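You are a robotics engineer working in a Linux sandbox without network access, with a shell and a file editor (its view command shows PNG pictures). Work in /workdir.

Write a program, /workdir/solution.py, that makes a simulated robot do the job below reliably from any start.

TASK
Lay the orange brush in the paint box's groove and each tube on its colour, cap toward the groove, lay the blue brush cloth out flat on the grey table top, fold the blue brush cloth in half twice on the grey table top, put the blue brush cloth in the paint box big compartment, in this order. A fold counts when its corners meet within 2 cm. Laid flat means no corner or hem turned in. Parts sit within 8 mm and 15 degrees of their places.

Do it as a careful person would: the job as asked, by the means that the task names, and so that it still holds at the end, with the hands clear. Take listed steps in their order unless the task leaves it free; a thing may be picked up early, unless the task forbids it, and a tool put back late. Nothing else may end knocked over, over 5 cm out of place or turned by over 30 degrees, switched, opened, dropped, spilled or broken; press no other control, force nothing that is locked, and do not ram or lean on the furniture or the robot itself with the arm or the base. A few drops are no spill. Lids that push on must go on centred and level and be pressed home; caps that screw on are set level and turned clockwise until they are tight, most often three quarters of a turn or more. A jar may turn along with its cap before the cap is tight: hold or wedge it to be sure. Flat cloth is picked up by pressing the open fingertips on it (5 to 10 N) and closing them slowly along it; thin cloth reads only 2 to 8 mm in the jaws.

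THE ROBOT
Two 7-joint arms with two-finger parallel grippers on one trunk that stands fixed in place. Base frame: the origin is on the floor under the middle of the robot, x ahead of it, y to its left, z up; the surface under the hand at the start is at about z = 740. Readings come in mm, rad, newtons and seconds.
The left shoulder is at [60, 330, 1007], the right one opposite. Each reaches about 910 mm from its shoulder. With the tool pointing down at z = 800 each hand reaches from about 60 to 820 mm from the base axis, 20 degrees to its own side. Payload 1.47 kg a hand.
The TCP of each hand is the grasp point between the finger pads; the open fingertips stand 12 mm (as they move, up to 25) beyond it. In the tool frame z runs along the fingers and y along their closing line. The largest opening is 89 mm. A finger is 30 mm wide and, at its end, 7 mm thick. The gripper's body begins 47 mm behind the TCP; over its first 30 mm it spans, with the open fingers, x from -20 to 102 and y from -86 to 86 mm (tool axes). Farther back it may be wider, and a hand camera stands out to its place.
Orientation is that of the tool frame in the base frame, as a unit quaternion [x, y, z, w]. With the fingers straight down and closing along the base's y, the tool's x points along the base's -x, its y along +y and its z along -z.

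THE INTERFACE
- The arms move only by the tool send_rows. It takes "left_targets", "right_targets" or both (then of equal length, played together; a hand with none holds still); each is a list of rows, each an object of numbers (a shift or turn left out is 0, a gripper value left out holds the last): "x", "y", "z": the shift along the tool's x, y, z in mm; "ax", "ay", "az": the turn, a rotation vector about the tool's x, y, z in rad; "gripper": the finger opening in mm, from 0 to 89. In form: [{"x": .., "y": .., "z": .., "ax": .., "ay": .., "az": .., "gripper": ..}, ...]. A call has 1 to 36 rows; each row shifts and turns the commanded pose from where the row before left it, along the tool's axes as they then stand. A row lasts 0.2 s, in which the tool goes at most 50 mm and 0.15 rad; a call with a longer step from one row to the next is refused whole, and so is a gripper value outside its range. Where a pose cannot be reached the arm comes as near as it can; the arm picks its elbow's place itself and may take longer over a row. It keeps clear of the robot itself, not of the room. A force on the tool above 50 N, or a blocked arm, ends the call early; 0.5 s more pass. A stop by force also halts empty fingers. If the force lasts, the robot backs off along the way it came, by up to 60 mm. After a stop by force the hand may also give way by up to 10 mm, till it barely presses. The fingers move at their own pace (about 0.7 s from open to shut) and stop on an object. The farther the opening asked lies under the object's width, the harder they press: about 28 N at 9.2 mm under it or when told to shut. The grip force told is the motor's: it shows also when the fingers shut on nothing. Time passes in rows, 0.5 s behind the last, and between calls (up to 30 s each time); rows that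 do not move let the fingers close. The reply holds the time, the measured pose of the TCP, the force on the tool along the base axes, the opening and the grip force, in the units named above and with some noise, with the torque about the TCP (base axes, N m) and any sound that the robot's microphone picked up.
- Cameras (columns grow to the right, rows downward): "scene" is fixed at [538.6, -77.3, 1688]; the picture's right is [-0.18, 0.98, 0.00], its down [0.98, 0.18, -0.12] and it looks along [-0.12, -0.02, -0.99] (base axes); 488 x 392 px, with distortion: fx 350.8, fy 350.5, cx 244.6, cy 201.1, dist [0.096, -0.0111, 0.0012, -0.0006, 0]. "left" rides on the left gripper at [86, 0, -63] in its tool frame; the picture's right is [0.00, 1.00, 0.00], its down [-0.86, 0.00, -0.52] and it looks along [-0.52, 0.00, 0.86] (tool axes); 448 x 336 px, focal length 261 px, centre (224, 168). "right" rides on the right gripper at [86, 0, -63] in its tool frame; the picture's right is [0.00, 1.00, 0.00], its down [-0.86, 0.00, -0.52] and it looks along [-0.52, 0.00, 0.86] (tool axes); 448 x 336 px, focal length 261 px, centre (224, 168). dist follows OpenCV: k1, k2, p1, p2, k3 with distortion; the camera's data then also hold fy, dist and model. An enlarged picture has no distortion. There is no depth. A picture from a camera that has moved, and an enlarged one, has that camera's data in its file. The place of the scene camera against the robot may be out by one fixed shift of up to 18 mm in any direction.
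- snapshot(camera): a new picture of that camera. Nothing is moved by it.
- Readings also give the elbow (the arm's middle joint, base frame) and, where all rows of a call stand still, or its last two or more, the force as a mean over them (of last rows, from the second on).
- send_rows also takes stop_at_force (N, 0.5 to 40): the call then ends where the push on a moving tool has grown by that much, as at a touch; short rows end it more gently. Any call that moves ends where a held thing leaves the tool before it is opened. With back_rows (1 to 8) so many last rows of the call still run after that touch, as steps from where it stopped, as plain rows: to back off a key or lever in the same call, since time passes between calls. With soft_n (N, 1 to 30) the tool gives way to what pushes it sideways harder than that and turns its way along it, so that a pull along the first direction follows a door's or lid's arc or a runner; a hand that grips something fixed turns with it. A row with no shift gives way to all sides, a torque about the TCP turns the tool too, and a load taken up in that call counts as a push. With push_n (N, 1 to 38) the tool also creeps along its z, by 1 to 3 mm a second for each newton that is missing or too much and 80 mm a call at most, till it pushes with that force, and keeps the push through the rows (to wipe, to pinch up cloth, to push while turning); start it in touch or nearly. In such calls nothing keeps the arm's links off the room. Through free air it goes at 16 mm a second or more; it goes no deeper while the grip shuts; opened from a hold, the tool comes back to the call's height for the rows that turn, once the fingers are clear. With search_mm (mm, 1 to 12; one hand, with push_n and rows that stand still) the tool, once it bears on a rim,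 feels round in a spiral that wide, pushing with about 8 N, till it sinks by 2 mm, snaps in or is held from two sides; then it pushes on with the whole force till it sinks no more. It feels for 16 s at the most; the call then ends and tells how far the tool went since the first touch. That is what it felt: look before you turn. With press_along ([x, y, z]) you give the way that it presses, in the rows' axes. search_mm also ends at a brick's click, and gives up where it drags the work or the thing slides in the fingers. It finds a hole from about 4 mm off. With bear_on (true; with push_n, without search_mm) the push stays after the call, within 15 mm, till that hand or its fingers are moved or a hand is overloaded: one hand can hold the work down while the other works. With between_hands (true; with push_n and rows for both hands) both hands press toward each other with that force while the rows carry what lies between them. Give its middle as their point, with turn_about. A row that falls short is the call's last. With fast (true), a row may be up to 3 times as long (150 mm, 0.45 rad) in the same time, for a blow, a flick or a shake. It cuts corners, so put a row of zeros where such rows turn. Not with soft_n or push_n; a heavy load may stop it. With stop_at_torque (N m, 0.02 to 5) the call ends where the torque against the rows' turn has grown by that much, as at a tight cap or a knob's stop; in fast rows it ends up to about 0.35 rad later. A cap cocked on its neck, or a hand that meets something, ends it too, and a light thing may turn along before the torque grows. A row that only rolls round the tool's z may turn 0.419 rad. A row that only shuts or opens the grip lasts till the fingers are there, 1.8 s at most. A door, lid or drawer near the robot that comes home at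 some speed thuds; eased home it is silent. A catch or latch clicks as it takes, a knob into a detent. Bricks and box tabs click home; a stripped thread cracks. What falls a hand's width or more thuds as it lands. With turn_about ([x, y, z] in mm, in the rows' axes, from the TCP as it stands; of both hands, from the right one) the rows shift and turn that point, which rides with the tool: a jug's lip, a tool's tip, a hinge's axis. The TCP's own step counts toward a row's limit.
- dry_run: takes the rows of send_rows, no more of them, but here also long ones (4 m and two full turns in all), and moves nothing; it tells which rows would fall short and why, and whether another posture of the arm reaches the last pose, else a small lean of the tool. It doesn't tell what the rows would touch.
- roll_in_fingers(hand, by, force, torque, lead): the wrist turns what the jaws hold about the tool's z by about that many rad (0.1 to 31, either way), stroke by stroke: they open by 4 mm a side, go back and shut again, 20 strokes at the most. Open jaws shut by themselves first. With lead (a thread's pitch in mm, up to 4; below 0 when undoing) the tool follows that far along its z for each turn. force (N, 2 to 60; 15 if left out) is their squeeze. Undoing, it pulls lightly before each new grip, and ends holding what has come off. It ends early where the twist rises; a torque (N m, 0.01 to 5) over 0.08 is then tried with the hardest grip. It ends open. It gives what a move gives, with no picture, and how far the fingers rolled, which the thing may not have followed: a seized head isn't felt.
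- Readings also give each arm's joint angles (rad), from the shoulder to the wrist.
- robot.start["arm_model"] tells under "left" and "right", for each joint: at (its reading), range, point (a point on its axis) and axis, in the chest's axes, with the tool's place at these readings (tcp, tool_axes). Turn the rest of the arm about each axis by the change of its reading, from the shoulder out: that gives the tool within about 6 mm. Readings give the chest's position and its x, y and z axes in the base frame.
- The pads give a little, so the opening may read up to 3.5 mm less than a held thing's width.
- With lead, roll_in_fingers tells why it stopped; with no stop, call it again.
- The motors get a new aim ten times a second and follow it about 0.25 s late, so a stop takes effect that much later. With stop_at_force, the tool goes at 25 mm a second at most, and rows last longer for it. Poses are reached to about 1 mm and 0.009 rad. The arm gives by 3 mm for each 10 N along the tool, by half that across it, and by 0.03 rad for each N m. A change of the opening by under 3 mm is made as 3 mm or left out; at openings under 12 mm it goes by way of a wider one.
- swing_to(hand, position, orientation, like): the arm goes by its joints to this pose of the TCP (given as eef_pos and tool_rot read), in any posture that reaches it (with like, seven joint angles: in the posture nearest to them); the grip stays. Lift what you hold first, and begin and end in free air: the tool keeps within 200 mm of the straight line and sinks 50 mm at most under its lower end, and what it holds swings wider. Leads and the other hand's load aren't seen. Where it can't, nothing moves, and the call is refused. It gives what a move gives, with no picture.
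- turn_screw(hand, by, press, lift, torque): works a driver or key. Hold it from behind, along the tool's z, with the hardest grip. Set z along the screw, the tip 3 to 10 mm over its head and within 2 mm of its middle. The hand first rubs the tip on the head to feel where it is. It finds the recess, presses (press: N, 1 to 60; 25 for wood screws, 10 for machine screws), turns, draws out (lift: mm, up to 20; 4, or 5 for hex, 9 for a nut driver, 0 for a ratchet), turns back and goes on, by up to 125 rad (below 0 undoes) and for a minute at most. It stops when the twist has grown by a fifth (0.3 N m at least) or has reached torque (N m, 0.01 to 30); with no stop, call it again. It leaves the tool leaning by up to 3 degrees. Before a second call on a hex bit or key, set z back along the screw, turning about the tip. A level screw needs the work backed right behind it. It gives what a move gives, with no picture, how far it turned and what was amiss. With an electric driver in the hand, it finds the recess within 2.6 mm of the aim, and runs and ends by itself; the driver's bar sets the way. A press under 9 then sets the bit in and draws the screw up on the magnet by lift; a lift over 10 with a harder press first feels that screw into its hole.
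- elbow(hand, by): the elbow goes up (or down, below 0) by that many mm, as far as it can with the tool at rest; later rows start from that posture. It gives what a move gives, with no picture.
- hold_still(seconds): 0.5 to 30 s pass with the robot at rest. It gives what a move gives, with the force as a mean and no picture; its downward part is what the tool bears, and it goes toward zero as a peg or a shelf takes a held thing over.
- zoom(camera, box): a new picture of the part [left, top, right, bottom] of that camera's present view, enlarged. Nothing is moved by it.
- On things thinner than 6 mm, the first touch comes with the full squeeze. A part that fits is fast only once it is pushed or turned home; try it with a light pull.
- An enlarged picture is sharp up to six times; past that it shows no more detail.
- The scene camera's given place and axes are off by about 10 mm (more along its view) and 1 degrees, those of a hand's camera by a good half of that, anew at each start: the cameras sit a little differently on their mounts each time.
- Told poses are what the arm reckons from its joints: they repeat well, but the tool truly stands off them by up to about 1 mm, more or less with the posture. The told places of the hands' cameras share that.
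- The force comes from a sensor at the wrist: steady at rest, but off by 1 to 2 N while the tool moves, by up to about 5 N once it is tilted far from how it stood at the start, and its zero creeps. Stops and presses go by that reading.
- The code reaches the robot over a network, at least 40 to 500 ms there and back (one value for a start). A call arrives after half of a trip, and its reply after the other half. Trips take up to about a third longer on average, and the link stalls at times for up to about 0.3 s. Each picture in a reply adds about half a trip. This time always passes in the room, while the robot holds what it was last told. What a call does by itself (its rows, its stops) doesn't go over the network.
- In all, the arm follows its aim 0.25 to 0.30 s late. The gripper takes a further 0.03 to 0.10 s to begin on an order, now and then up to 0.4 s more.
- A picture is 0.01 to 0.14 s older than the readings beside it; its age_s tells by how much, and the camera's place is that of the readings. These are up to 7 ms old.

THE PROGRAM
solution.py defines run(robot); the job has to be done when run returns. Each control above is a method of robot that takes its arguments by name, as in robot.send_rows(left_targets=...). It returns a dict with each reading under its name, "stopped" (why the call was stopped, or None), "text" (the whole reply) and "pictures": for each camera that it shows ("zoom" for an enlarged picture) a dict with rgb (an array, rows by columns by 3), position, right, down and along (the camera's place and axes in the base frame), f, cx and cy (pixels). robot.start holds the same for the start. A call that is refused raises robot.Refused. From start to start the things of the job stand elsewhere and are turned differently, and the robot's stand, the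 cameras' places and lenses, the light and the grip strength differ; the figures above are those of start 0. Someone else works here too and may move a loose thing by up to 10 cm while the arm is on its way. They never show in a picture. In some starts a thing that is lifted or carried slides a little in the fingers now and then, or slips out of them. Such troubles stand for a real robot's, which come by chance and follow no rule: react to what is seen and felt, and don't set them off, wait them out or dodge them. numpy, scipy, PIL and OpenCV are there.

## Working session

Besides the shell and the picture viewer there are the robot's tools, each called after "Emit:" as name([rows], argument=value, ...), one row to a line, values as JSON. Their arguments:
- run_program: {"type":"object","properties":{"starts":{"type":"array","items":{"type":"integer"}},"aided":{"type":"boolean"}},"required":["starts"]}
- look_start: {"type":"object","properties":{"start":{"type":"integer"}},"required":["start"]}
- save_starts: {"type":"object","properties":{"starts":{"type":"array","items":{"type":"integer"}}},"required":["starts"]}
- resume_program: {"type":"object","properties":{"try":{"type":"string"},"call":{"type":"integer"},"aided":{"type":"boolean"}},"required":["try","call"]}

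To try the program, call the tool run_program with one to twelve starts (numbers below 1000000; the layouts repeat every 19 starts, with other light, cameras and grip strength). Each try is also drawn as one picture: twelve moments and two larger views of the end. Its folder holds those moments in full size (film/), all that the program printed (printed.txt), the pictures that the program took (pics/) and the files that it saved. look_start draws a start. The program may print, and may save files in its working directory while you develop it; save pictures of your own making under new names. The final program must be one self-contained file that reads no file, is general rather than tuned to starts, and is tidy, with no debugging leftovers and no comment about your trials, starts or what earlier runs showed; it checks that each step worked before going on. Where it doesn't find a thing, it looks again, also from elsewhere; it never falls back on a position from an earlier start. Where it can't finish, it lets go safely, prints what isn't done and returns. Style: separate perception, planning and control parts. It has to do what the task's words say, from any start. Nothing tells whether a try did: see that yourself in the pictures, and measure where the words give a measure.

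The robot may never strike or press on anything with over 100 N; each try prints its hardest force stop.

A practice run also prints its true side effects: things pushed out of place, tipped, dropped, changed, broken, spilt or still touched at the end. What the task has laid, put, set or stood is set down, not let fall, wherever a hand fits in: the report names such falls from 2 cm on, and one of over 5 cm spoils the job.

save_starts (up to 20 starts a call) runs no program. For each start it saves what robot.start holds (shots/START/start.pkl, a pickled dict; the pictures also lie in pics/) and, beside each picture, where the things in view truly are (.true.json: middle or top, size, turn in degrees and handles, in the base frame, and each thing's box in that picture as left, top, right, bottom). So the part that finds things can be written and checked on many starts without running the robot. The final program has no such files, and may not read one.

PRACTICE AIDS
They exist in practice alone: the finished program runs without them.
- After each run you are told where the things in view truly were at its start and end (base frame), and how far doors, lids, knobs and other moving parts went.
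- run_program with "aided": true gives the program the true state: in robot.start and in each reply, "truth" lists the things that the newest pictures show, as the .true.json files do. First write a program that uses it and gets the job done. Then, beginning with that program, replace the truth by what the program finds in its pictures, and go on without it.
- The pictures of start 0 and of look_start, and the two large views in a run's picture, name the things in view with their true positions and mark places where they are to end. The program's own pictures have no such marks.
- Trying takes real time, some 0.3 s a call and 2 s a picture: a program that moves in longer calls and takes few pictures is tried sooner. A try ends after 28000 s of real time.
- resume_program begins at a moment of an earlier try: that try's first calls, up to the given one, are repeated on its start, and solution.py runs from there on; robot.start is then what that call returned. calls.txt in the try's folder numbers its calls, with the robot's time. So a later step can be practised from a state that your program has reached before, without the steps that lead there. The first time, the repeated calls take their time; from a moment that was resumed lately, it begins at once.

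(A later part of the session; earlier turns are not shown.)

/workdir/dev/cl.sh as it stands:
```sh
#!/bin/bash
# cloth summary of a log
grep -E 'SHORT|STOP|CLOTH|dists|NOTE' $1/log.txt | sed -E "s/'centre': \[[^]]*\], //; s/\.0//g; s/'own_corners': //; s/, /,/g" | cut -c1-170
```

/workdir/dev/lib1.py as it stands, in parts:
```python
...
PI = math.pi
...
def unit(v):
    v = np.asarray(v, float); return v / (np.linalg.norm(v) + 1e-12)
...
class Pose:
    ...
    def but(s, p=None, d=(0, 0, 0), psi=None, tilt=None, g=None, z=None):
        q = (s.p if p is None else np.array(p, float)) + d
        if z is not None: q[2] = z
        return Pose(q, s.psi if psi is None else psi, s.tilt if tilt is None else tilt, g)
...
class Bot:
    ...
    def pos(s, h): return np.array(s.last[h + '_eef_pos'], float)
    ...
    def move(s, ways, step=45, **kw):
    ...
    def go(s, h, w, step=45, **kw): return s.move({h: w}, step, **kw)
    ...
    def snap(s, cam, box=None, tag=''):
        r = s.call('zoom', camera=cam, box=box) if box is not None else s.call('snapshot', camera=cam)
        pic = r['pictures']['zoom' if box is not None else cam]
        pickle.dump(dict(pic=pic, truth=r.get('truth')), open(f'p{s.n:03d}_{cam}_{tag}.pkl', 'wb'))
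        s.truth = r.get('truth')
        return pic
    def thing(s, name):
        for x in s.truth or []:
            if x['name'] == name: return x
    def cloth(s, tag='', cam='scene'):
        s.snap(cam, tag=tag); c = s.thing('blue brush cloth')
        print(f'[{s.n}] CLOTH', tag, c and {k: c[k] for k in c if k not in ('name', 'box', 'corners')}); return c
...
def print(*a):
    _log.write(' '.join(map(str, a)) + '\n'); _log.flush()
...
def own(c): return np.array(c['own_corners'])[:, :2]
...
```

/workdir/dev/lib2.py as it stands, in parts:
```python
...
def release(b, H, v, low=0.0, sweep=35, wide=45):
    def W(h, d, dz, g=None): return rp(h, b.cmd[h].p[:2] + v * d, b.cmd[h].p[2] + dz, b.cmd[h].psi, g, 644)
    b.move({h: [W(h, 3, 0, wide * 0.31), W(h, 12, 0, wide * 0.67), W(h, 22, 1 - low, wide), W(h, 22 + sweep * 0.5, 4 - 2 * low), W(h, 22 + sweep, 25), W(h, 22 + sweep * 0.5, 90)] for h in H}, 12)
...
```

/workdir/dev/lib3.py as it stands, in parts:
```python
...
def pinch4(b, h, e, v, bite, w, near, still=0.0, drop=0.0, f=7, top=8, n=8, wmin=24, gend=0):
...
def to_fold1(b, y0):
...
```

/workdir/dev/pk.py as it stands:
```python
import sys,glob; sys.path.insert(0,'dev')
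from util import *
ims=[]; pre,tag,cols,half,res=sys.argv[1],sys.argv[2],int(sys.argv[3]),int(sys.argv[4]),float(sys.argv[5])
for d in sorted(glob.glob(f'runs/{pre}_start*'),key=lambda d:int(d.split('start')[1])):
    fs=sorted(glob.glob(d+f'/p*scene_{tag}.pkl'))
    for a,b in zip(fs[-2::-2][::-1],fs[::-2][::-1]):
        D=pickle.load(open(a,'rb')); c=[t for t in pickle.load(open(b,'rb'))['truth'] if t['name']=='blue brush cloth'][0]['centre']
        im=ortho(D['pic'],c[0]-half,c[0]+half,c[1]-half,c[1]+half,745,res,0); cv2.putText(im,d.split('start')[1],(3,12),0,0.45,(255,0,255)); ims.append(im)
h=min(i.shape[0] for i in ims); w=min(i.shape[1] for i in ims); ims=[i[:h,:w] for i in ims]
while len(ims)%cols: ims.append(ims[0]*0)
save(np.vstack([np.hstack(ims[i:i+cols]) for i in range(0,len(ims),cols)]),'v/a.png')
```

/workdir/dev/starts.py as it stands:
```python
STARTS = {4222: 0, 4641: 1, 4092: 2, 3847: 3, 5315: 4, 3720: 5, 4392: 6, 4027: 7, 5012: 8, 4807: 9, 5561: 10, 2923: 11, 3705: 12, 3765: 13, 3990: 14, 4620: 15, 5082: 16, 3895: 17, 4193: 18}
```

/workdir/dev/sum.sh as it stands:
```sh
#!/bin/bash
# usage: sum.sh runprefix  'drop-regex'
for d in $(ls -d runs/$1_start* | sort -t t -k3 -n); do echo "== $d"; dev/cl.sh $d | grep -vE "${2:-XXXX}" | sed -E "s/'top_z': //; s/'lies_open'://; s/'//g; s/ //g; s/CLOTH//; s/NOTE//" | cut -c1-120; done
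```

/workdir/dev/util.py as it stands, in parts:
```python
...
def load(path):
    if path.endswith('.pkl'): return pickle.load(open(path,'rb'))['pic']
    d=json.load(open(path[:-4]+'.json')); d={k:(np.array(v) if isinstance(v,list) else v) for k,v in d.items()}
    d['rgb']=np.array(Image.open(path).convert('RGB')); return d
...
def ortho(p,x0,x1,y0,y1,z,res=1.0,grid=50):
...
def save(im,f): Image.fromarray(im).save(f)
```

```bash
cd /workdir; dev/sum.sh 015 'slid|before|flat|held|mid|top |touch' ; python dev/pk.py 015 fold2 4 130 0.8
```

```text
== runs/015_start0
(98,90,0,0,44,35,50,0,0)
openings[2.4,2.8]
[27]fold1{760,[[622,-105,744],[616,-399,757],[621,-404,741],[617,-101,741]],0.53}
dists{03:(6,7),12:(7,17)}
openings2.8
[48]fold2{781,[[596,-403,741],[616,-376,750],[617,-382,741],[637,-204,741]],0.36}
dists{01:(34,35),02:(30,30),12:(6,11)}
openings2.4
[54]pinched{787,[[598,-389,741],[616,-369,750],[617,-375,741],[637,-202,741]],0.34}
[56]lifted{816,[[614,-282,747],[603,-317,751],[603,-324,741],[588,-148,743]],0.39}
[58]dragged{813,[[605,-93,755],[595,-139,750],[596,-145,741],[580,14,770]],0.37}
[61]in{799,[[602,-59,771],[598,-95,750],[598,-99,741],[580,75,771]],0.36}
dists{01:(36,42),02:(40,50),12:(4,10)}
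[66]in{799,[[602,-59,771],[598,-95,750],[598,-99,741],[580,75,771]],0.36}
== runs/015_start1
(98,90,0,0,44,45,60,0,0)
openings[2.6,2.6]
[27]fold1{760,[[616,-6,757],[617,-296,755],[623,-302,741],[619,1,741]],0.52}
dists{03:(8,18),12:(8,16)}
openings2.9
[48]fold2{780,[[609,-291,741],[619,-273,746],[621,-283,741],[636,-89,741]],0.34}
dists{01:(21,21),02:(14,14),12:(10,11)}
openings1.9
[54]pinched{785,[[608,-287,741],[618,-270,746],[620,-279,741],[620,-111,743]],0.33}
[56]lifted{812,[[598,-203,747],[613,-189,747],[614,-199,741],[595,-15,759]],0.36}
[58]dragged{812,[[596,-22,742],[610,-12,746],[611,-21,741],[589,153,765]],0.36}
[61]in{793,[[602,19,776],[615,29,774],[618,23,756],[604,319,772]],0.4}
dists{01:(16,17),02:(16,26),12:(7,19)}
[66]in{793,[[602,19,776],[615,29,774],[618,23,756],[604,319,772]],0.4}
== runs/015_start2
(98,110,0,0.6,44,55,70,0,0)
openings[2.8,2.5]
[27]fold1{758,[[615,-8,757],[614,-297,756],[621,-305,741],[621,-3,741]],0.53}
dists{03:(8,18),12:(11,18)}
openings3.9
[48]fold2{778,[[606,-291,743],[621,-268,745],[622,-276,741],[593,-215,777]],0.27}
dists{01:(27,28),02:(22,22),03:(77,84),12:(8,9),13:(60,68),23:(68,77)}
openings4.5
[54]pinched{786,[[613,-263,741],[622,-249,743],[623,-258,741],[598,-201,783]],0.24}
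[56]lifted{816,[[602,-94,742],[610,-79,743],[612,-90,741],[590,-73,748]],0.23}
[58]dragged{819,[[600,80,752],[605,96,753],[609,81,750],[586,98,761]],0.23}
[61]in{816,[[605,127,757],[609,141,756],[613,126,754],[588,150,766]],0.27}
dists{01:(15,15),02:(8,9),03:(29,30),12:(16,16),13:(23,25),23:(35,37)}
[66]in{816,[[605,127,757],[609,141,756],[613,126,754],[588,150,766]],0.27}
== runs/015_start3
(98,110,0,0.6,44,35,50,1,0)
openings[2.7,2.3]
[27]fold1{758,[[620,46,743],[616,-242,756],[624,-247,741],[618,53,741]],0.52}
dists{03:(7,8),12:(9,18)}
openings4.9
[48]fold2{772,[[598,-252,741],[617,-218,749],[620,-223,741],[604,-163,764]],0.27}
dists{01:(39,40),02:(36,36),03:(89,92),12:(6,10),13:(57,58),23:(62,66)}
openings2.3
[54]pinched{782,[[596,-256,741],[615,-222,749],[618,-227,741],[599,-232,748]],0.26}
[56]lifted{803,[[550,-110,741],[577,-82,749],[579,-89,741],[555,-80,748]],0.27}
[58]dragged{808,[[555,73,782],[583,98,774],[584,92,775],[562,103,772]],0.27}
[61]in{803,[[559,126,769],[585,150,758],[587,145,752],[563,156,760]],0.27}
dists{01:(35,37),02:(34,38),03:(30,32),12:(5,8),13:(23,23),23:(26,28)}
[66]in{803,[[559,126,769],[585,150,758],[587,145,752],[563,156,760]],0.27}
== runs/015_start4
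(98,100,0,0.3,44,45,60,1,0)
openings[2.4,2.4]
[27]fold1{757,[[623,-10,747],[617,-302,753],[622,-305,741],[621,-3,741]],0.52}
dists{03:(7,9),12:(6,13)}
openings2.4
[48]fold2{776,[[610,-288,743],[617,-280,743],[618,-288,741],[645,-121,741]],0.34}
dists{01:(11,11),02:(8,8),12:(8,8)}
openings2.4
[54]pinched{791,[[610,-288,743],[617,-280,743],[619,-288,741],[613,-118,756]],0.29}
[56]lifted{813,[[556,-177,744],[575,-181,750],[577,-190,741],[617,9,773]],0.35}
[58]dragged{815,[[542,5,766],[565,-6,748],[567,-12,741],[618,192,781]],0.35}
[61]in{800,[[507,82,752],[560,47,779],[569,44,782],[589,296,747]],0.35}
dists{01:(64,69),02:(73,79),12:(9,10)}
[66]in{800,[[507,82,752],[560,47,779],[569,44,782],[589,296,747]],0.35}
== runs/015_start6
(98,100,0,0.3,44,35,50,0,5)
openings[2.3,2.3]
[27]fold1{759,[[614,1,759],[618,-292,754],[621,-300,741],[623,2,741]],0.52}
dists{03:(9,20),12:(9,16)}
openings2.3
[48]fold2{778,[[603,-289,741],[616,-269,745],[614,-281,741],[628,-89,742]],0.34}
dists{01:(24,24),02:(14,14),12:(12,13)}
openings1.1
[54]pinched{778,[[604,-286,741],[618,-267,747],[617,-279,741],[611,-87,742]],0.33}
[56]lifted{790,[[562,-205,743],[582,-194,749],[580,-207,741],[636,-9,741]],0.37}
[58]dragged{805,[[533,-28,744],[552,-22,751],[550,-33,741],[614,152,777]],0.36}
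[61]in{801,[[536,18,767],[554,26,758],[551,20,741],[601,200,771]],0.35}
dists{01:(20,22),02:(15,30),12:(7,18)}
[66]in{801,[[536,18,767],[554,26,758],[551,20,741],[601,200,771]],0.35}
== runs/015_start7
(104,90,0,0,44,45,60,0,5)
openings[2.9,2.9]
[27]fold1{757,[[623,-4,749],[619,-296,751],[621,-299,741],[622,0,741]],0.52}
dists{03:(4,9),12:(4,11)}
openings2.3
[48]fold2{780,[[591,-304,741],[612,-275,751],[613,-282,741],[640,-124,742]],0.34}
dists{01:(36,37),02:(31,31),12:(7,12)}
openings10.4
[54]pinched{782,[[588,-299,741],[612,-276,751],[614,-282,741],[623,-118,743]],0.33}
[56]lifted{816,[[548,-193,749],[579,-183,751],[580,-194,741],[593,-36,758]],0.34}
[58]dragged{818,[[541,-16,772],[563,-15,750],[564,-24,741],[580,126,769]],0.33}
[61]in{798,[[546,50,778],[559,46,782],[560,31,773],[585,197,772]],0.34}
dists{01:(14,14),02:(24,24),12:(15,18)}
[66]in{798,[[546,50,778],[559,46,782],[560,31,773],[585,197,772]],0.34}
== runs/015_start9
(104,110,0,0.6,44,35,50,1,5)
openings[2.5,2.5]
[27]fold1{762,[[623,-5,747],[620,-300,753],[625,-300,741],[616,2,741]],0.51}
dists{03:(10,12),12:(5,13)}
openings5.5
[48]fold2{781,[[599,-301,741],[620,-273,750],[623,-274,741],[601,-287,755]],0.27}
dists{01:(35,36),02:(36,36),03:(14,20),12:(3,10),13:(24,24),23:(26,29)}
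openings3.2
[54]pinched{791,[[607,-298,741],[622,-274,748],[624,-274,741],[603,-281,750]],0.26}
[56]lifted{819,[[580,-127,741],[596,-104,748],[598,-104,741],[576,-109,751]],0.22}
[58]dragged{823,[[584,52,760],[597,71,753],[598,70,750],[582,69,757]],0.24}
[61]in{799,[[575,90,752],[589,110,758],[589,110,756],[573,107,767]],0.26}
dists{01:(24,25),02:(24,25),03:(17,23),12:(0,2),13:(16,19),23:(16,20)}
[66]in{799,[[575,90,752],[589,110,758],[589,110,756],[573,107,767]],0.26}
== runs/015_start10
(104,100,0,0.3,44,45,60,1,5)
openings[2.2,2.2]
[27]fold1{758,[[607,3,757],[621,-291,752],[624,-294,741],[615,6,741]],0.53}
dists{03:(9,18),12:(4,12)}
openings2.2
[48]fold2{782,[[591,-193,782],[616,-268,751],[618,-275,741],[509,-45,741]],0.35}
dists{01:(79,85),02:(86,96),12:(7,12)}
openings3.3
[54]pinched{786,[[606,-207,754],[621,-297,750],[623,-304,741],[519,-97,741]],0.32}
[56]lifted{820,[[596,-87,746],[593,-174,751],[595,-182,741],[512,36,741]],0.34}
[58]dragged{821,[[593,89,764],[598,7,751],[599,2,741],[507,137,769]],0.31}
[61]in{808,[[597,138,760],[604,57,765],[606,52,759],[496,179,750]],0.33}
dists{01:(81,81),02:(86,86),12:(5,8)}
[66]in{808,[[597,138,760],[604,57,765],[606,52,759],[496,179,750]],0.33}
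== runs/015_start11
(98,100,1,0.6,44,28,44,1,8)
openings[2.5,2.5]
[27]fold1{758,[[625,-4,744],[618,-294,755],[621,-298,741],[623,0,741]],0.52}
dists{03:(4,5),12:(5,15)}
openings2.5
[48]fold2{777,[[606,-301,742],[618,-289,749],[619,-296,741],[639,-123,741]],0.34}
dists{01:(17,18),02:(14,14),12:(7,11)}
openings0
[54]pinched{777,[[609,-329,742],[620,-317,750],[621,-323,741],[631,-151,742]],0.34}
[56]lifted{777,[[609,-329,742],[620,-317,750],[621,-323,741],[631,-151,742]],0.34}
[58]dragged{777,[[609,-329,742],[620,-317,750],[621,-323,741],[631,-151,742]],0.34}
[61]in{777,[[609,-329,742],[620,-317,750],[621,-323,741],[631,-151,742]],0.34}
dists{01:(16,18),02:(13,13),12:(6,11)}
[66]in{777,[[609,-329,742],[620,-317,750],[621,-323,741],[631,-151,742]],0.34}
== runs/015_start12
(98,100,0,0.6,50,45,60,1,8)
openings[2.6,2.6]
[27]fold1{758,[[621,-6,746],[614,-297,754],[620,-300,741],[619,1,741]],0.52}
dists{03:(7,9),12:(7,15)}
openings6.1
[48]fold2{783,[[598,-291,746],[612,-274,748],[615,-280,741],[604,-278,747]],0.28}
dists{01:(22,22),02:(20,21),03:(14,14),12:(7,10),13:(9,9),23:(11,13)}
openings2.9
[54]pinched{782,[[598,-305,745],[612,-288,749],[616,-294,741],[601,-284,747]],0.26}
[56]lifted{810,[[592,-109,743],[605,-93,748],[608,-99,741],[594,-88,747]],0.23}
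[58]dragged{811,[[584,63,751],[595,73,753],[597,67,751],[588,83,755]],0.24}
[61]in{803,[[595,111,758],[603,122,757],[604,115,756],[594,137,759]],0.27}
dists{01:(14,14),02:(10,10),03:(26,26),12:(7,7),13:(17,18),23:(24,24)}
[66]in{803,[[595,111,758],[603,122,757],[604,115,756],[594,137,759]],0.27}
== runs/015_start18
(98,100,0,0.3,50,25,40,0,5)
openings[2.4,2.4]
[27]fold1{761,[[619,-53,743],[617,-348,753],[622,-351,741],[616,-49,741]],0.53}
dists{03:(5,5),12:(6,13)}
openings3.5
[48]fold2{775,[[610,-339,741],[617,-322,744],[620,-328,741],[507,-215,753]],0.28}
dists{01:(18,19),02:(15,15),12:(7,7)}
openings2.9
[54]pinched{787,[[608,-322,741],[613,-308,743],[616,-313,741],[503,-194,753]],0.26}
[56]lifted{805,[[598,-165,741],[603,-151,743],[605,-156,741],[487,-49,774]],0.24}
[58]dragged{811,[[595,10,749],[597,21,751],[598,18,749],[488,132,781]],0.25}
[61]in{794,[[594,73,753],[596,81,754],[596,78,752],[491,187,770]],0.24}
dists{01:(8,8),02:(5,5),12:(3,4)}
[66]in{794,[[594,73,753],[596,81,754],[596,78,752],[491,187,770]],0.24}
```

View /workdir/v/a.png

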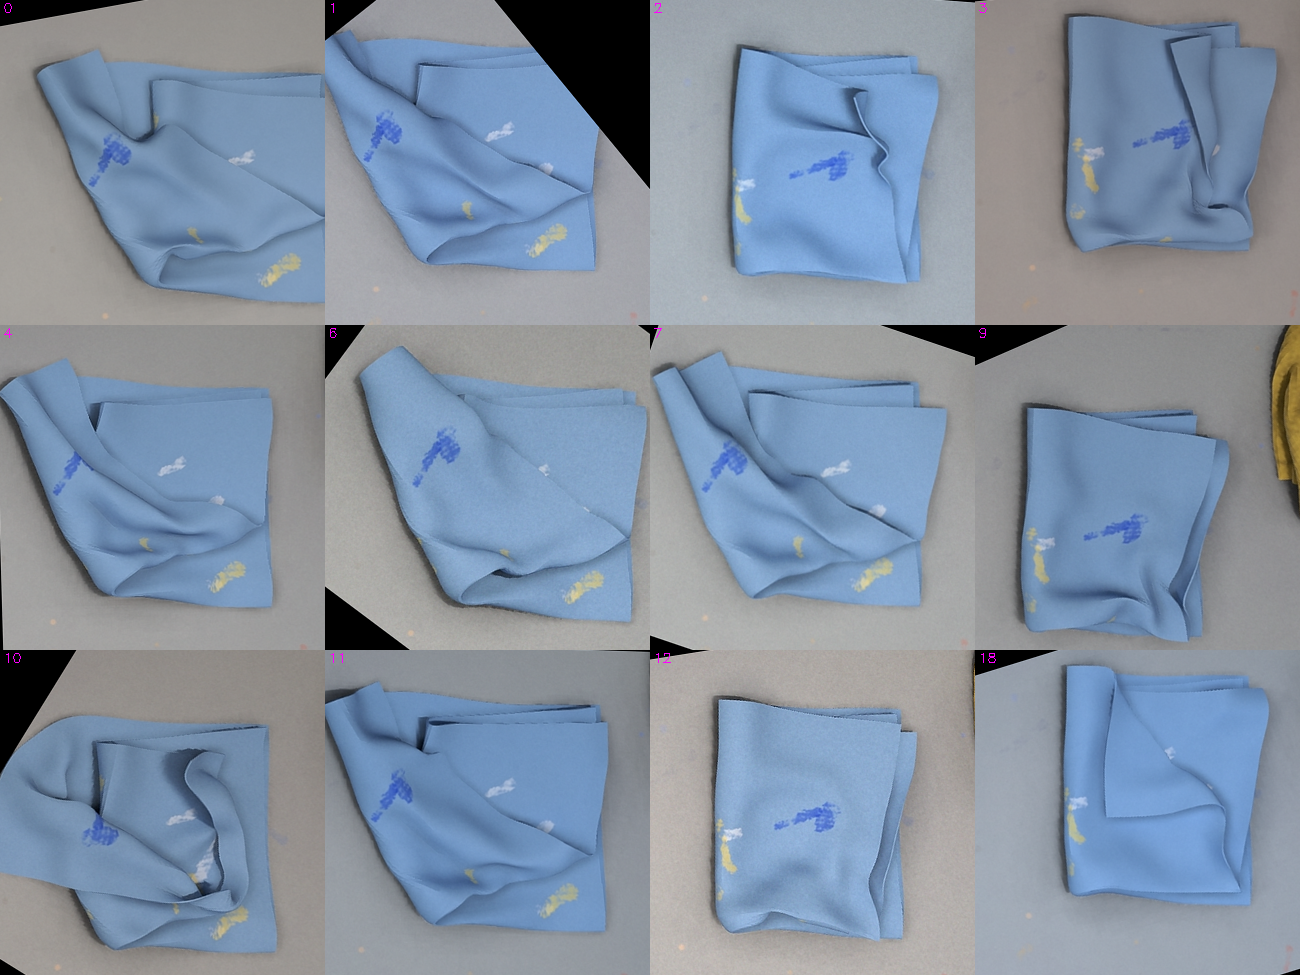

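```bash
cd /workdir; for r in 014 015; do for d in $(ls -d runs/${r}_start* | sort -t t -k3 -n); do echo "$d $(grep -m1 'NOTE (' $d/log.txt) $(grep -m1 'touch z' $d/log.txt | cut -c5-) $(grep  'NOTE openings' $d/log.txt | sed -n 2p | cut -c5-)"; done; done; grep -B6 -A6 -m1 'touch z' runs/015_start1/log.txt | cut -c1-220;  grep -B6 -A6 -m1 'touch z' runs/014_start1/log.txt | cut -c1-220
```

```text
runs/014_start0 NOTE (88, 90, 0, 0, 44)  touch z -2.6 F [-1.9, 0.8, 7.4] lever 35.1  openings 8.0
runs/014_start1 NOTE (98, 90, 0, 0, 44)  touch z -3.0 F [-2.0, 1.0, 7.3] lever 32.8  openings 8.3
runs/014_start2 NOTE (88, 125, 0, 0, 44)  touch z -2.8 F [-2.0, 0.5, 7.1] lever 35.3  openings 8.4
runs/014_start3 NOTE (98, 125, 0, 0, 44)  touch z -2.3 F [-2.7, 1.0, 7.1] lever 30.9  openings 8.4
runs/014_start4 NOTE (88, 125, 1, 0, 44)  touch z -2.6 F [-1.6, 1.4, 6.9] lever 18.8  openings 7.1
runs/014_start6 NOTE (98, 90, 1, 0, 44)  touch z -2.9 F [-2.5, 0.6, 7.1] lever 38.0  openings 8.0
runs/014_start7 NOTE (88, 125, 0, 0.6, 44)  touch z -2.9 F [-1.9, 1.3, 7.5] lever 30.6  openings 7.5
runs/014_start9 NOTE (98, 110, 0, 0.6, 44)  touch z -2.8 F [-2.5, 0.8, 7.3] lever 32.9  openings 7.6
runs/014_start10 NOTE (92, 110, 1, 0.6, 44)  touch z -2.5 F [-2.4, 1.0, 6.4] lever 28.1  openings 6.3
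runs/014_start11 NOTE (92, 110, 0, 0, 36)  touch z -2.6 F [-1.9, 0.7, 6.5] lever 24.6  openings 8.3
runs/014_start12 NOTE (92, 110, 0, 0.6, 36)  touch z -2.6 F [-1.5, 0.8, 6.8] lever 25.0  openings 7.0
runs/014_start13 NOTE (92, 110, 1, 0, 36)  touch z -2.4 F [-1.6, 1.0, 6.6] lever 25.9  openings 6.8
runs/015_start0 NOTE (98, 90, 0, 0, 44, 35, 50, 0, 0)  touch z -2.4 F [-2.6, -0.7, 7.4] lever 35.2  openings 2.8
runs/015_start1 NOTE (98, 90, 0, 0, 44, 45, 60, 0, 0)  touch z -2.7 F [-1.9, -1.0, 7.4] lever 35.0  openings 2.9
runs/015_start2 NOTE (98, 110, 0, 0.6, 44, 55, 70, 0, 0)  touch z -2.5 F [-1.4, -0.5, 7.3] lever 37.0  openings 3.9
runs/015_start3 NOTE (98, 110, 0, 0.6, 44, 35, 50, 1, 0)  touch z -1.8 F [-1.8, -1.2, 7.8] lever 41.0  openings 4.9
runs/015_start4 NOTE (98, 100, 0, 0.3, 44, 45, 60, 1, 0)  touch z -1.8 F [-1.1, -0.3, 7.2] lever 44.5  openings 2.4
runs/015_start6 NOTE (98, 100, 0, 0.3, 44, 35, 50, 0, 5)  touch z -2.2 F [-0.9, -1.1, 6.6] lever 33.3  openings 2.3
runs/015_start7 NOTE (104, 90, 0, 0, 44, 45, 60, 0, 5)  touch z -2.2 F [-2.5, -1.3, 8.1] lever 35.9  openings 2.3
runs/015_start9 NOTE (104, 110, 0, 0.6, 44, 35, 50, 1, 5)  touch z -1.9 F [-1.8, -1.7, 6.9] lever 20.3  openings 5.5
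runs/015_start10 NOTE (104, 100, 0, 0.3, 44, 45, 60, 1, 5)  touch z -1.9 F [-2.4, -0.9, 7.3] lever 33.1  openings 2.2
runs/015_start11 NOTE (98, 100, 1, 0.6, 44, 28, 44, 1, 8)  touch z -2.4 F [-1.7, -0.5, 7.3] lever 42.4  openings 2.5
runs/015_start12 NOTE (98, 100, 0, 0.6, 50, 45, 60, 1, 8)  touch z -2.7 F [-1.6, -0.7, 6.7] lever 35.9  openings 6.1
runs/015_start18 NOTE (98, 100, 0, 0.3, 50, 25, 40, 0, 5)  touch z -3.0 F [-2.4, -1.2, 7.7] lever 38.9  openings 3.5
   dists {'03': (8, 18), '12': (8, 16)}
[28] t=65.3 l [330.9, 479.2, 999.7] psi=270 tilt=0 F=[0.3, -0.1, 0.1] o=89.0 q=[0.5, -0.9, -0.7, 2.4, -0.6, 1.4, 1.6] dt=4
[28] t=65.3 r [627.1, -281.1, 899.5] psi=-90 tilt=0 F=[0.2, -0.1, -0.1] o=44.8 q=[-0.0, 0.4, 0.2, 1.7, -0.1, 1.0, -1.4] dt=4
[29] t=68.7 r [521.0, -19.6, 860.1] psi=-180 tilt=0 F=[0.1, -0.2, 0.0] o=55.7 q=[0.5, 0.4, 0.1, 1.8, -0.0, 0.9, 0.6] dt=3
[30] t=70.3 r [520.3, -18.9, 768.2] psi=-179 tilt=0 F=[0.1, -0.2, 0.2] o=55.7 q=[0.5, 0.6, 0.1, 1.9, -0.1, 0.7, 0.6] dt=2
[31] t=72.0 r [520.7, -17.9, 762.9] psi=-180 tilt=0 F=[-1.9, -1.0, 7.4] o=56.3 q=[0.5, 0.6, 0.1, 1.9, -0.1, 0.7, 0.6] dt=4
NOTE touch z -2.7 F [-1.9, -1.0, 7.4] lever 35.0
[32] t=81.2 r [522.6, -19.0, 766.2] psi=-180 tilt=0 F=[-0.8, -2.9, 8.3] o=2.9 q=[0.5, 0.6, 0.1, 1.9, -0.1, 0.7, 0.6] dt=27
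[33] t=82.4 r [520.0, -18.9, 776.1] psi=-180 tilt=0 F=[0.2, -0.1, -0.3] o=2.9 q=[0.5, 0.5, 0.1, 1.9, -0.1, 0.7, 0.6] dt=4
NOTE openings 2.9
[34] CLOTH held {'centre': [535.0, -133.0, 744.0], 'top_z': 771.0, 'own_corners': [[614.0, 21.0, 759.0], [615.0, -274.0, 755.0], [621.0, -282.0, 741.0], [614.0, 20.0, 741.0]], 'lies_open': 0.52}
[35] t=86.0 r [520.8, -127.7, 865.2] psi=-180 tilt=0 F=[0.1, -0.1, 0.0] o=2.9 q=[0.4, 0.2, 0.0, 2.1, -0.0, 0.9, 0.4] dt=10
[37] CLOTH top {'centre': [537.0, -152.0, 762.0], 'top_z': 859.0, 'own_corners': [[605.0, -79.0, 859.0], [614.0, -273.0, 755.0], [621.0, -283.0, 741.0], [611.0, 19.0, 747.0]], 'lies_open': 0.44}
   dists {'03': (7, 17), '12': (7, 15)}
[28] t=64.2 l [328.8, -50.7, 900.6] psi=291 tilt=0 F=[0.2, -0.4, 0.0] o=89.0 q=[1.5, 0.1, -0.5, 2.2, 0.0, 0.9, 2.9] dt=3
[28] t=64.2 r [623.6, -274.3, 901.4] psi=-90 tilt=0 F=[0.1, -0.1, -0.1] o=44.8 q=[-0.0, 0.4, 0.2, 1.7, -0.1, 1.0, -1.4] dt=3
[29] t=67.6 r [521.7, -277.0, 860.2] psi=-180 tilt=0 F=[0.0, -0.2, 0.0] o=55.7 q=[0.1, 0.1, 0.0, 2.2, 0.0, 0.8, 0.1] dt=3
[30] t=69.2 r [522.8, -276.8, 768.5] psi=-180 tilt=0 F=[0.1, -0.3, 0.2] o=55.7 q=[0.1, 0.3, 0.0, 2.3, 0.0, 0.5, 0.1] dt=3
[31] t=71.0 r [523.1, -275.5, 762.6] psi=-180 tilt=1 F=[-2.0, 1.0, 7.3] o=57.0 q=[0.1, 0.3, 0.0, 2.3, 0.0, 0.5, 0.1] dt=5
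NOTE touch z -3.0 F [-2.0, 1.0, 7.3] lever 32.8
[32] t=80.2 r [524.2, -276.0, 766.7] psi=-180 tilt=0 F=[0.2, -0.2, 7.0] o=9.0 q=[0.1, 0.3, 0.0, 2.3, -0.0, 0.5, 0.1] dt=32
[33] t=81.5 r [522.2, -276.8, 777.9] psi=-180 tilt=0 F=[0.1, 0.1, -0.2] o=8.3 q=[0.1, 0.3, 0.0, 2.3, -0.0, 0.6, 0.1] dt=5
NOTE openings 8.3
[34] CLOTH held {'centre': [535.0, -162.0, 745.0], 'top_z': 776.0, 'own_corners': [[617.0, -15.0, 757.0], [604.0, -303.0, 776.0], [609.0, -309.0, 741.0], [619.0, -9.0, 741.0]], 'lies_open': 0.49}
[35] t=85.1 r [521.8, -163.7, 863.2] psi=-180 tilt=0 F=[0.1, -0.2, -0.3] o=8.3 q=[0.3, 0.2, 0.1, 2.1, -0.0, 0.8, 0.4] dt=12
[37] CLOTH top {'centre': [535.0, -129.0, 772.0], 'top_z': 856.0, 'own_corners': [[617.0, -15.0, 757.0], [600.0, -204.0, 831.0], [597.0, -202.0, 818.0], [619.0, -9.0, 741.0]], 'lies_open': 0.31}
```

```bash
cd /workdir; ls runs/015_start1/*.pkl | tr '\n' ' '; python - <<'E'
import sys,glob; sys.path.insert(0,'dev')
from util import *
ims=[]
for st in (1,4,9,12):
  row=[]
  for pat in ('p*scene_fold1.pkl','p*scene_held.pkl'):
    f=sorted(glob.glob(f'runs/015_start{st}/'+pat))[-1]
    p=load(f); row.append(ortho(p,400,700,-350,80,742,1.0,0))
  f=sorted(glob.glob(f'runs/015_start{st}/p*right_mid.pkl'))[-1]; row.append(cv2.resize(load(f)['rgb'],(400,300)))
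  ims.append(np.hstack(row))
save(np.vstack(ims),'v/a.png')
E
```

```text
runs/015_start1/p006_scene_slid.pkl runs/015_start1/p007_scene_before.pkl runs/015_start1/p013_scene_flat.pkl runs/015_start1/p018_scene_held.pkl runs/015_start1/p020_left_mid.pkl runs/015_start1/p021_right_mid.pkl runs/015_start1/p022_scene_mid.pkl runs/015_start1/p024_left_end.pkl runs/015_start1/p025_right_end.pkl runs/015_start1/p027_scene_fold1.pkl runs/015_start1/p034_scene_held.pkl runs/015_start1/p036_left_side.pkl runs/015_start1/p037_scene_top.pkl runs/015_start1/p039_right_mid.pkl runs/015_start1/p040_left_side.pkl runs/015_start1/p041_scene_mid.pkl runs/015_start1/p043_right_end.pkl runs/015_start1/p044_left_side.pkl runs/015_start1/p047_scene_fold2.pkl runs/015_start1/p048_scene_fold2.pkl runs/015_start1/p054_left_pinched.pkl runs/015_start1/p056_scene_lifted.pkl runs/015_start1/p058_left_dragged.pkl runs/015_start1/p061_left_in.pkl runs/015_start1/p063_left_c3.pkl runs/015_start1/p065_scene_in.pkl runs/015_start1/p066_scene_in.pkl 
```

View /workdir/v/a.png

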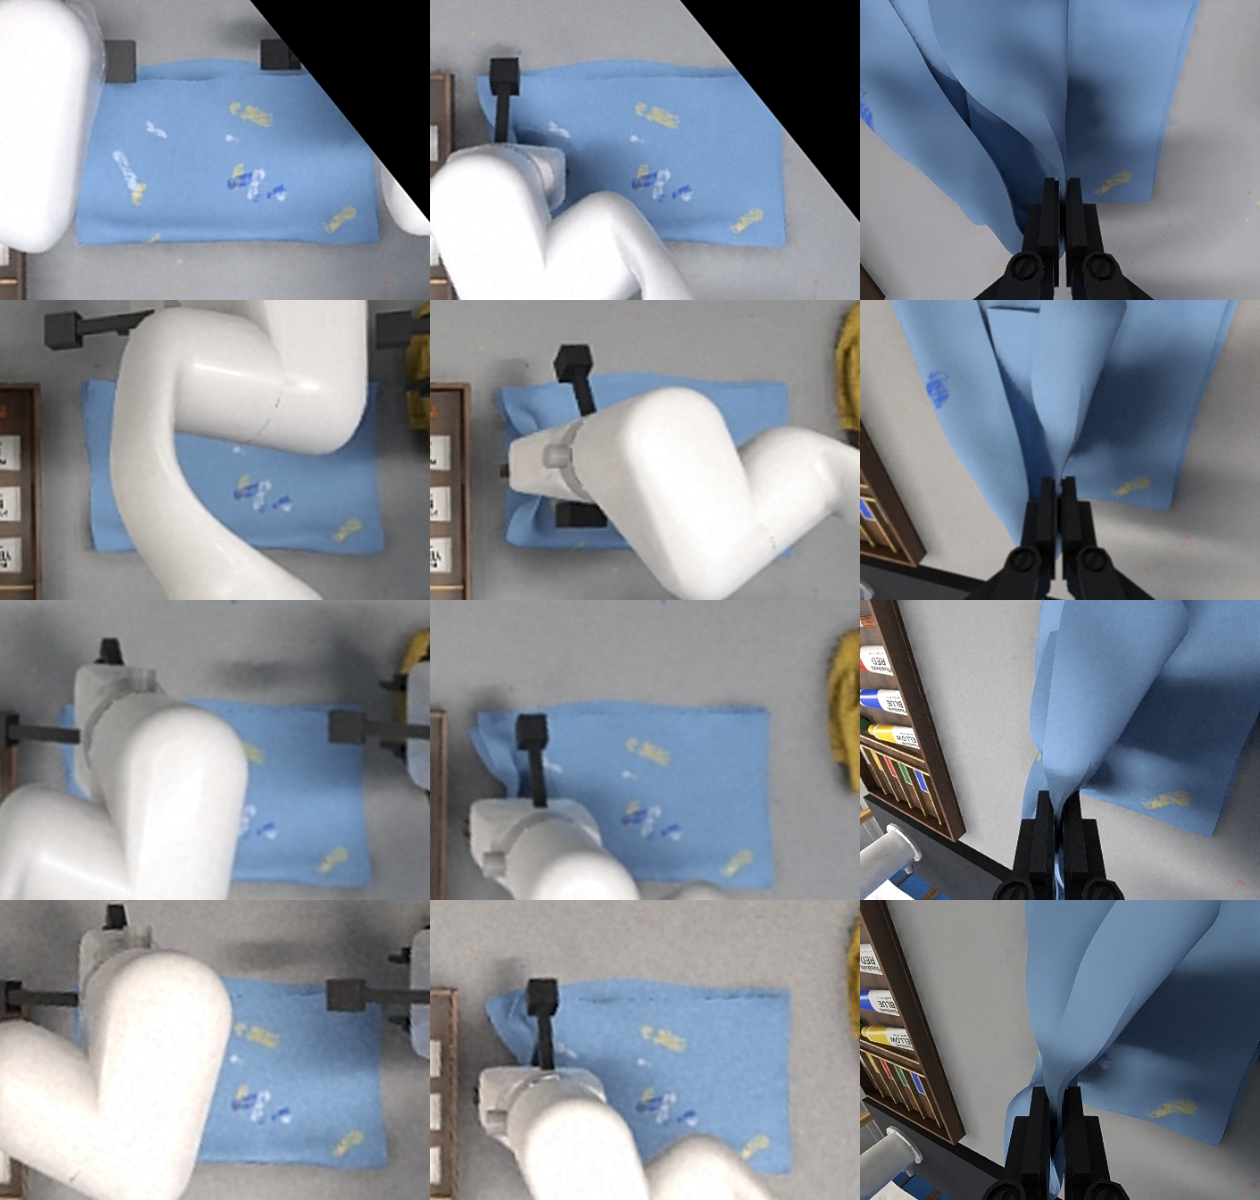

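```bash
cd /workdir; for r in 014 015; do for d in $(ls -d runs/${r}_start* | sort -t t -k3 -n); do echo "$d"; grep -E 'NOTE \(|touch z|NOTE openings|CLOTH lifted' $d/log.txt | tail -n +5 | sed -E "s/'centre': \[[^]]*\], //; s/\.0//g; s/'own_corners': //; s/, /,/g; s/NOTE//; s/CLOTH//; s/'top_z': //; s/'lies_open'://" | tr '\n' ' ' | cut -c1-420; echo; done; done
```

```text
runs/014_start0
 (45,60,1,8)  touch z -1 F [-1.2,2,7.1] lever -21.1  openings 3.6 [55]  lifted {825,[[620,-136,794],[615,-133,814],[616,-145,818],[623,-124,741]], 0.23}  (70,85,0,0)  touch z -6.6 F [-0.6,-0.1,4.3] lever 62.8  openings 7.2 [67]  lifted {862,[[617,-127,800],[612,-113,821],[612,-119,838],[620,-136,797]], 0.15} 

runs/014_start1
 (45,60,0,8)  touch z 0.6 F [-1.8,2.2,6.9] lever -36.2  openings 2.9 [55]  lifted {815,[[621,-13,745],[612,2,798],[619,-12,807],[618,-9,741]], 0.25}  (55,70,0.5,7)  touch z 18.3 F [-1.2,-0.4,7] lever -47.1  openings 1.9 [67]  lifted {810,[[616,-11,742],[608,22,741],[605,16,756],[612,-7,741]], 0.28} 

runs/014_start2
 (36,50,1,9)  touch z 19.4 F [-1.5,-0.1,8.5] lever -28.3  openings 0 [55]  lifted {782,[[622,-16,742],[619,21,741],[614,18,744],[617,-11,741]], 0.29}  (45,60,0,10)  touch z 18.8 F [-1.6,2.1,6.6] lever -36.5  openings 0 [67]  lifted {782,[[622,-16,742],[619,21,741],[614,18,744],[617,-11,741]], 0.28} 

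runs/014_start3
 (70,85,0,0)  touch z 8.8 F [-2,0.1,7.4] lever -55.5  openings 12.9 [55]  lifted {823,[[624,43,742],[626,76,741],[587,71,802],[621,47,741]], 0.29}  (45,60,1,8)  touch z -0.9 F [0.2,3.3,4.9] lever -18.3  openings 30.4 [67]  lifted {770,[[622,23,743],[608,23,745],[610,28,743],[619,28,741]], 0.25} 

runs/014_start4
 (55,70,0.5,7)  touch z 5.5 F [-0.2,2.1,5.9] lever -36  openings 9.7 [55]  lifted {821,[[625,-11,743],[622,14,804],[619,6,799],[622,-7,741]], 0.24}  (45,60,0,8)  touch z 5.1 F [0.9,1.7,4.8] lever -21.1  openings 11.2 [67]  lifted {828,[[626,-14,743],[618,-5,823],[611,-23,813],[623,-9,741]], 0.22} 

runs/014_start6
 (45,60,0,10)  touch z 19.1 F [-0.7,-0.1,7.4] lever -41.9  openings 1.1 [55]  lifted {798,[[623,4,742],[621,16,743],[607,20,750],[620,10,741]], 0.26}  (36,50,1,9)  touch z -0.2 F [-2.1,-1.2,7.2] lever -29.2  openings 2.7 [67]  lifted {812,[[624,-4,743],[605,15,781],[606,5,807],[621,1,741]], 0.24} 

runs/014_start7
 (45,60,1,8)  touch z -0.9 F [-3,1.5,7.4] lever -47.2  openings 3.1 [55]  lifted {816,[[621,-31,800],[618,-31,806],[622,-40,811],[615,-22,797]], 0.21}  (55,70,0.5,7)  touch z -2.1 F [-2.7,1.7,7.8] lever -53.6  openings 3.9 [67]  lifted {817,[[617,-26,807],[619,-27,809],[623,-34,807],[610,-13,798]], 0.22} 

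runs/014_start9
 (45,60,0,8)  touch z -0.5 F [-0.3,2.6,7.1] lever -35.4  openings 2.9 [55]  lifted {814,[[617,-8,745],[584,18,769],[615,-9,806],[615,-2,741]], 0.26}  (45,60,0,10)  touch z 19.1 F [-0.7,0.4,8.3] lever -35  openings 0 [67]  lifted {776,[[618,-9,742],[604,24,741],[606,-83,773],[615,-2,741]], 0.28} 

runs/014_start10
 (36,50,1,9)  touch z -0.1 F [-1.7,1.9,7] lever -41.6  openings 3.3 [55]  lifted {824,[[616,4,796],[616,5,801],[612,-6,810],[629,6,741]], 0.24}  (45,60,1,8)  touch z 18.5 F [-1.1,-0.8,7.8] lever -50  openings 0 [67]  lifted {779,[[613,30,741],[613,25,743],[595,20,746],[627,6,741]], 0.27} 

runs/014_start11
 (70,85,0,0)  touch z -5.6 F [-1.7,-1,6] lever 50  openings 4.7 [55]  lifted {822,[[620,5,743],[598,0,771],[601,12,791],[620,5,741]], 0.21}  (45,60,0,8)  touch z -0.2 F [-2.7,1,7.8] lever -21.8  openings 5 [67]  lifted {834,[[603,21,759],[579,24,774],[585,21,784],[614,14,741]], 0.21} 

runs/014_start12
 (55,70,0.5,7)  touch z 8.2 F [2.7,3.8,7] lever -37.1  openings 27.5 [55]  lifted {777,[[622,-21,742],[620,-18,743],[621,-19,745],[619,-17,741]], 0.26}  (36,50,1,9)  touch z -0.4 F [-1.2,3.1,4.3] lever -7  openings 29.1 [67]  lifted {777,[[617,-62,742],[618,-64,743],[617,-65,745],[613,-62,741]], 0.26} 

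runs/014_start13
 (45,60,0,10)  touch z 10.8 F [2.2,3,6.5] lever -30.8  openings 0 [55]  lifted {773,[[617,4,742],[608,27,741],[615,20,747],[612,9,741]], 0.28}  (70,85,0,0)  touch z 9.6 F [-2.4,-0.4,6.1] lever -50.9  openings 4.4 [67]  lifted {819,[[619,10,744],[568,40,775],[596,38,800],[614,15,741]], 0.27} 

runs/015_start0
 touch z -3.9 F [0.5,0.1,3.6] lever 5.5  openings 2.4 [56]  lifted {816,[[614,-282,747],[603,-317,751],[603,-324,741],[588,-148,743]], 0.39} 

runs/015_start1
 touch z -5.6 F [0.1,0.4,5.6] lever 28.6  openings 1.9 [56]  lifted {812,[[598,-203,747],[613,-189,747],[614,-199,741],[595,-15,759]], 0.36} 

runs/015_start2
 touch z -5.7 F [-1.6,-0.1,5.4] lever 51.9  openings 4.5 [56]  lifted {816,[[602,-94,742],[610,-79,743],[612,-90,741],[590,-73,748]], 0.23} 

runs/015_start3
 touch z -2.7 F [0.6,0.1,2.3] lever 13.1  openings 2.3 [56]  lifted {803,[[550,-110,741],[577,-82,749],[579,-89,741],[555,-80,748]], 0.27} 

runs/015_start4
 touch z -5.5 F [-1.1,0.4,6.3] lever 20.7  openings 2.4 [56]  lifted {813,[[556,-177,744],[575,-181,750],[577,-190,741],[617,9,773]], 0.35} 

runs/015_start6
 touch z -1.1 F [-1.7,1.7,7.2] lever -34.7  openings 1.1 [56]  lifted {790,[[562,-205,743],[582,-194,749],[580,-207,741],[636,-9,741]], 0.37} 

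runs/015_start7
 touch z -1.7 F [-0.9,1.6,7.3] lever -36.9  openings 10.4 [56]  lifted {816,[[548,-193,749],[579,-183,751],[580,-194,741],[593,-36,758]], 0.34} 

runs/015_start9
 touch z -3.3 F [-1.8,2.4,7.9] lever -26.7  openings 3.2 [56]  lifted {819,[[580,-127,741],[596,-104,748],[598,-104,741],[576,-109,751]], 0.22} 

runs/015_start10
 touch z -1.3 F [-1.7,0.9,6.8] lever -44.3  openings 3.3 [56]  lifted {820,[[596,-87,746],[593,-174,751],[595,-182,741],[512,36,741]], 0.34} 

runs/015_start11
 touch z 1.8 F [-1.3,1.8,7.3] lever -30.1  openings 0 [56]  lifted {777,[[609,-329,742],[620,-317,750],[621,-323,741],[631,-151,742]], 0.34} 

runs/015_start12
 touch z -0.5 F [-2.9,2.5,7.3] lever -43.7  openings 2.9 [56]  lifted {810,[[592,-109,743],[605,-93,748],[608,-99,741],[594,-88,747]], 0.23} 

runs/015_start18
 touch z -3.2 F [-0.4,-0.7,6.4] lever 14.1  openings 2.9 [56]  lifted {805,[[598,-165,741],[603,-151,743],[605,-156,741],[487,-49,774]], 0.24} 
```

```bash
cd /workdir; cat > dev/e13.py <<'E'
#      bite, w, drop, f, n, still, flip
VAR = [(44, 56, 1.3, 7, 8, 0, 0), (44, 56, 0, 12, 8, 0, 0), (44, 56, 1.3, 12, 8, 0, 0), (66, 56, 0, 8, 8, 0, 0), (52, 44, 0, 12, 8, 0, 0), (44, 56, 0, 7, 8, 0, 1), (44, 56, 0, 7, 18, 0, 0), (44, 48, 0.7, 9, 8, 0, 0), (60, 72, 0.7, 9, 10, 0, 0)]
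def run(robot):
    b = Bot(robot); st = STARTS[int(b.pos('left')[0] * 10)]; k = [0, 1, 2, 3, 4, 6, 7, 9, 10, 11, 12, 18].index(st)
    y0 = b.thing('paint box big compartment')['top'][1]
    c, iL, iR = to_fold1(b, y0); h = 'right'
    b.move({'left': Pose([330, 480, 1000], b.cmd['left'].psi, g=89), 'right': b.cmd['right'].but(z=900)})
    for j, (side, off) in enumerate(((1, 98), (0, 98), (1, 35), (0, 35), (1, 150), (0, 150))):
        var = VAR[(k + [0, 0, 3, 3, 6, 6][j] + (4 if k >= 9 else 0)) % 9]; bite, w, drop, f, n, still, flip = var
        C = own(b.cloth('now')); L, R = C[iL].mean(0), C[iR].mean(0); u = unit(R - L); v = np.array([-u[1], u[0]])
        e, d = (C[iL[1]] - v * off, u) if side else (C[iR[1]] - v * off, -u)
        if flip and not side: near = -2 * PI
        else: near = 0 if flip else -PI
        pinch4(b, h, e, d, bite, w, near, still, drop, f, top=1.3 + 2, n=n)
        o = b.last[h + '_opening']; b.snap(h, [112, 130, 336, 298], tag='pinch')
        print('RESULT', var, 'L' if side else 'R', off, o, round(math.degrees(b.cmd[h].psi)))
        b.go(h, b.cmd[h].but(z=770), 10); release(b, [h], -d, wide=40, sweep=5)
E
cat dev/lib1.py dev/lib2.py dev/lib3.py dev/starts.py dev/e13.py > solution.py
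```

```text
(no output)
```

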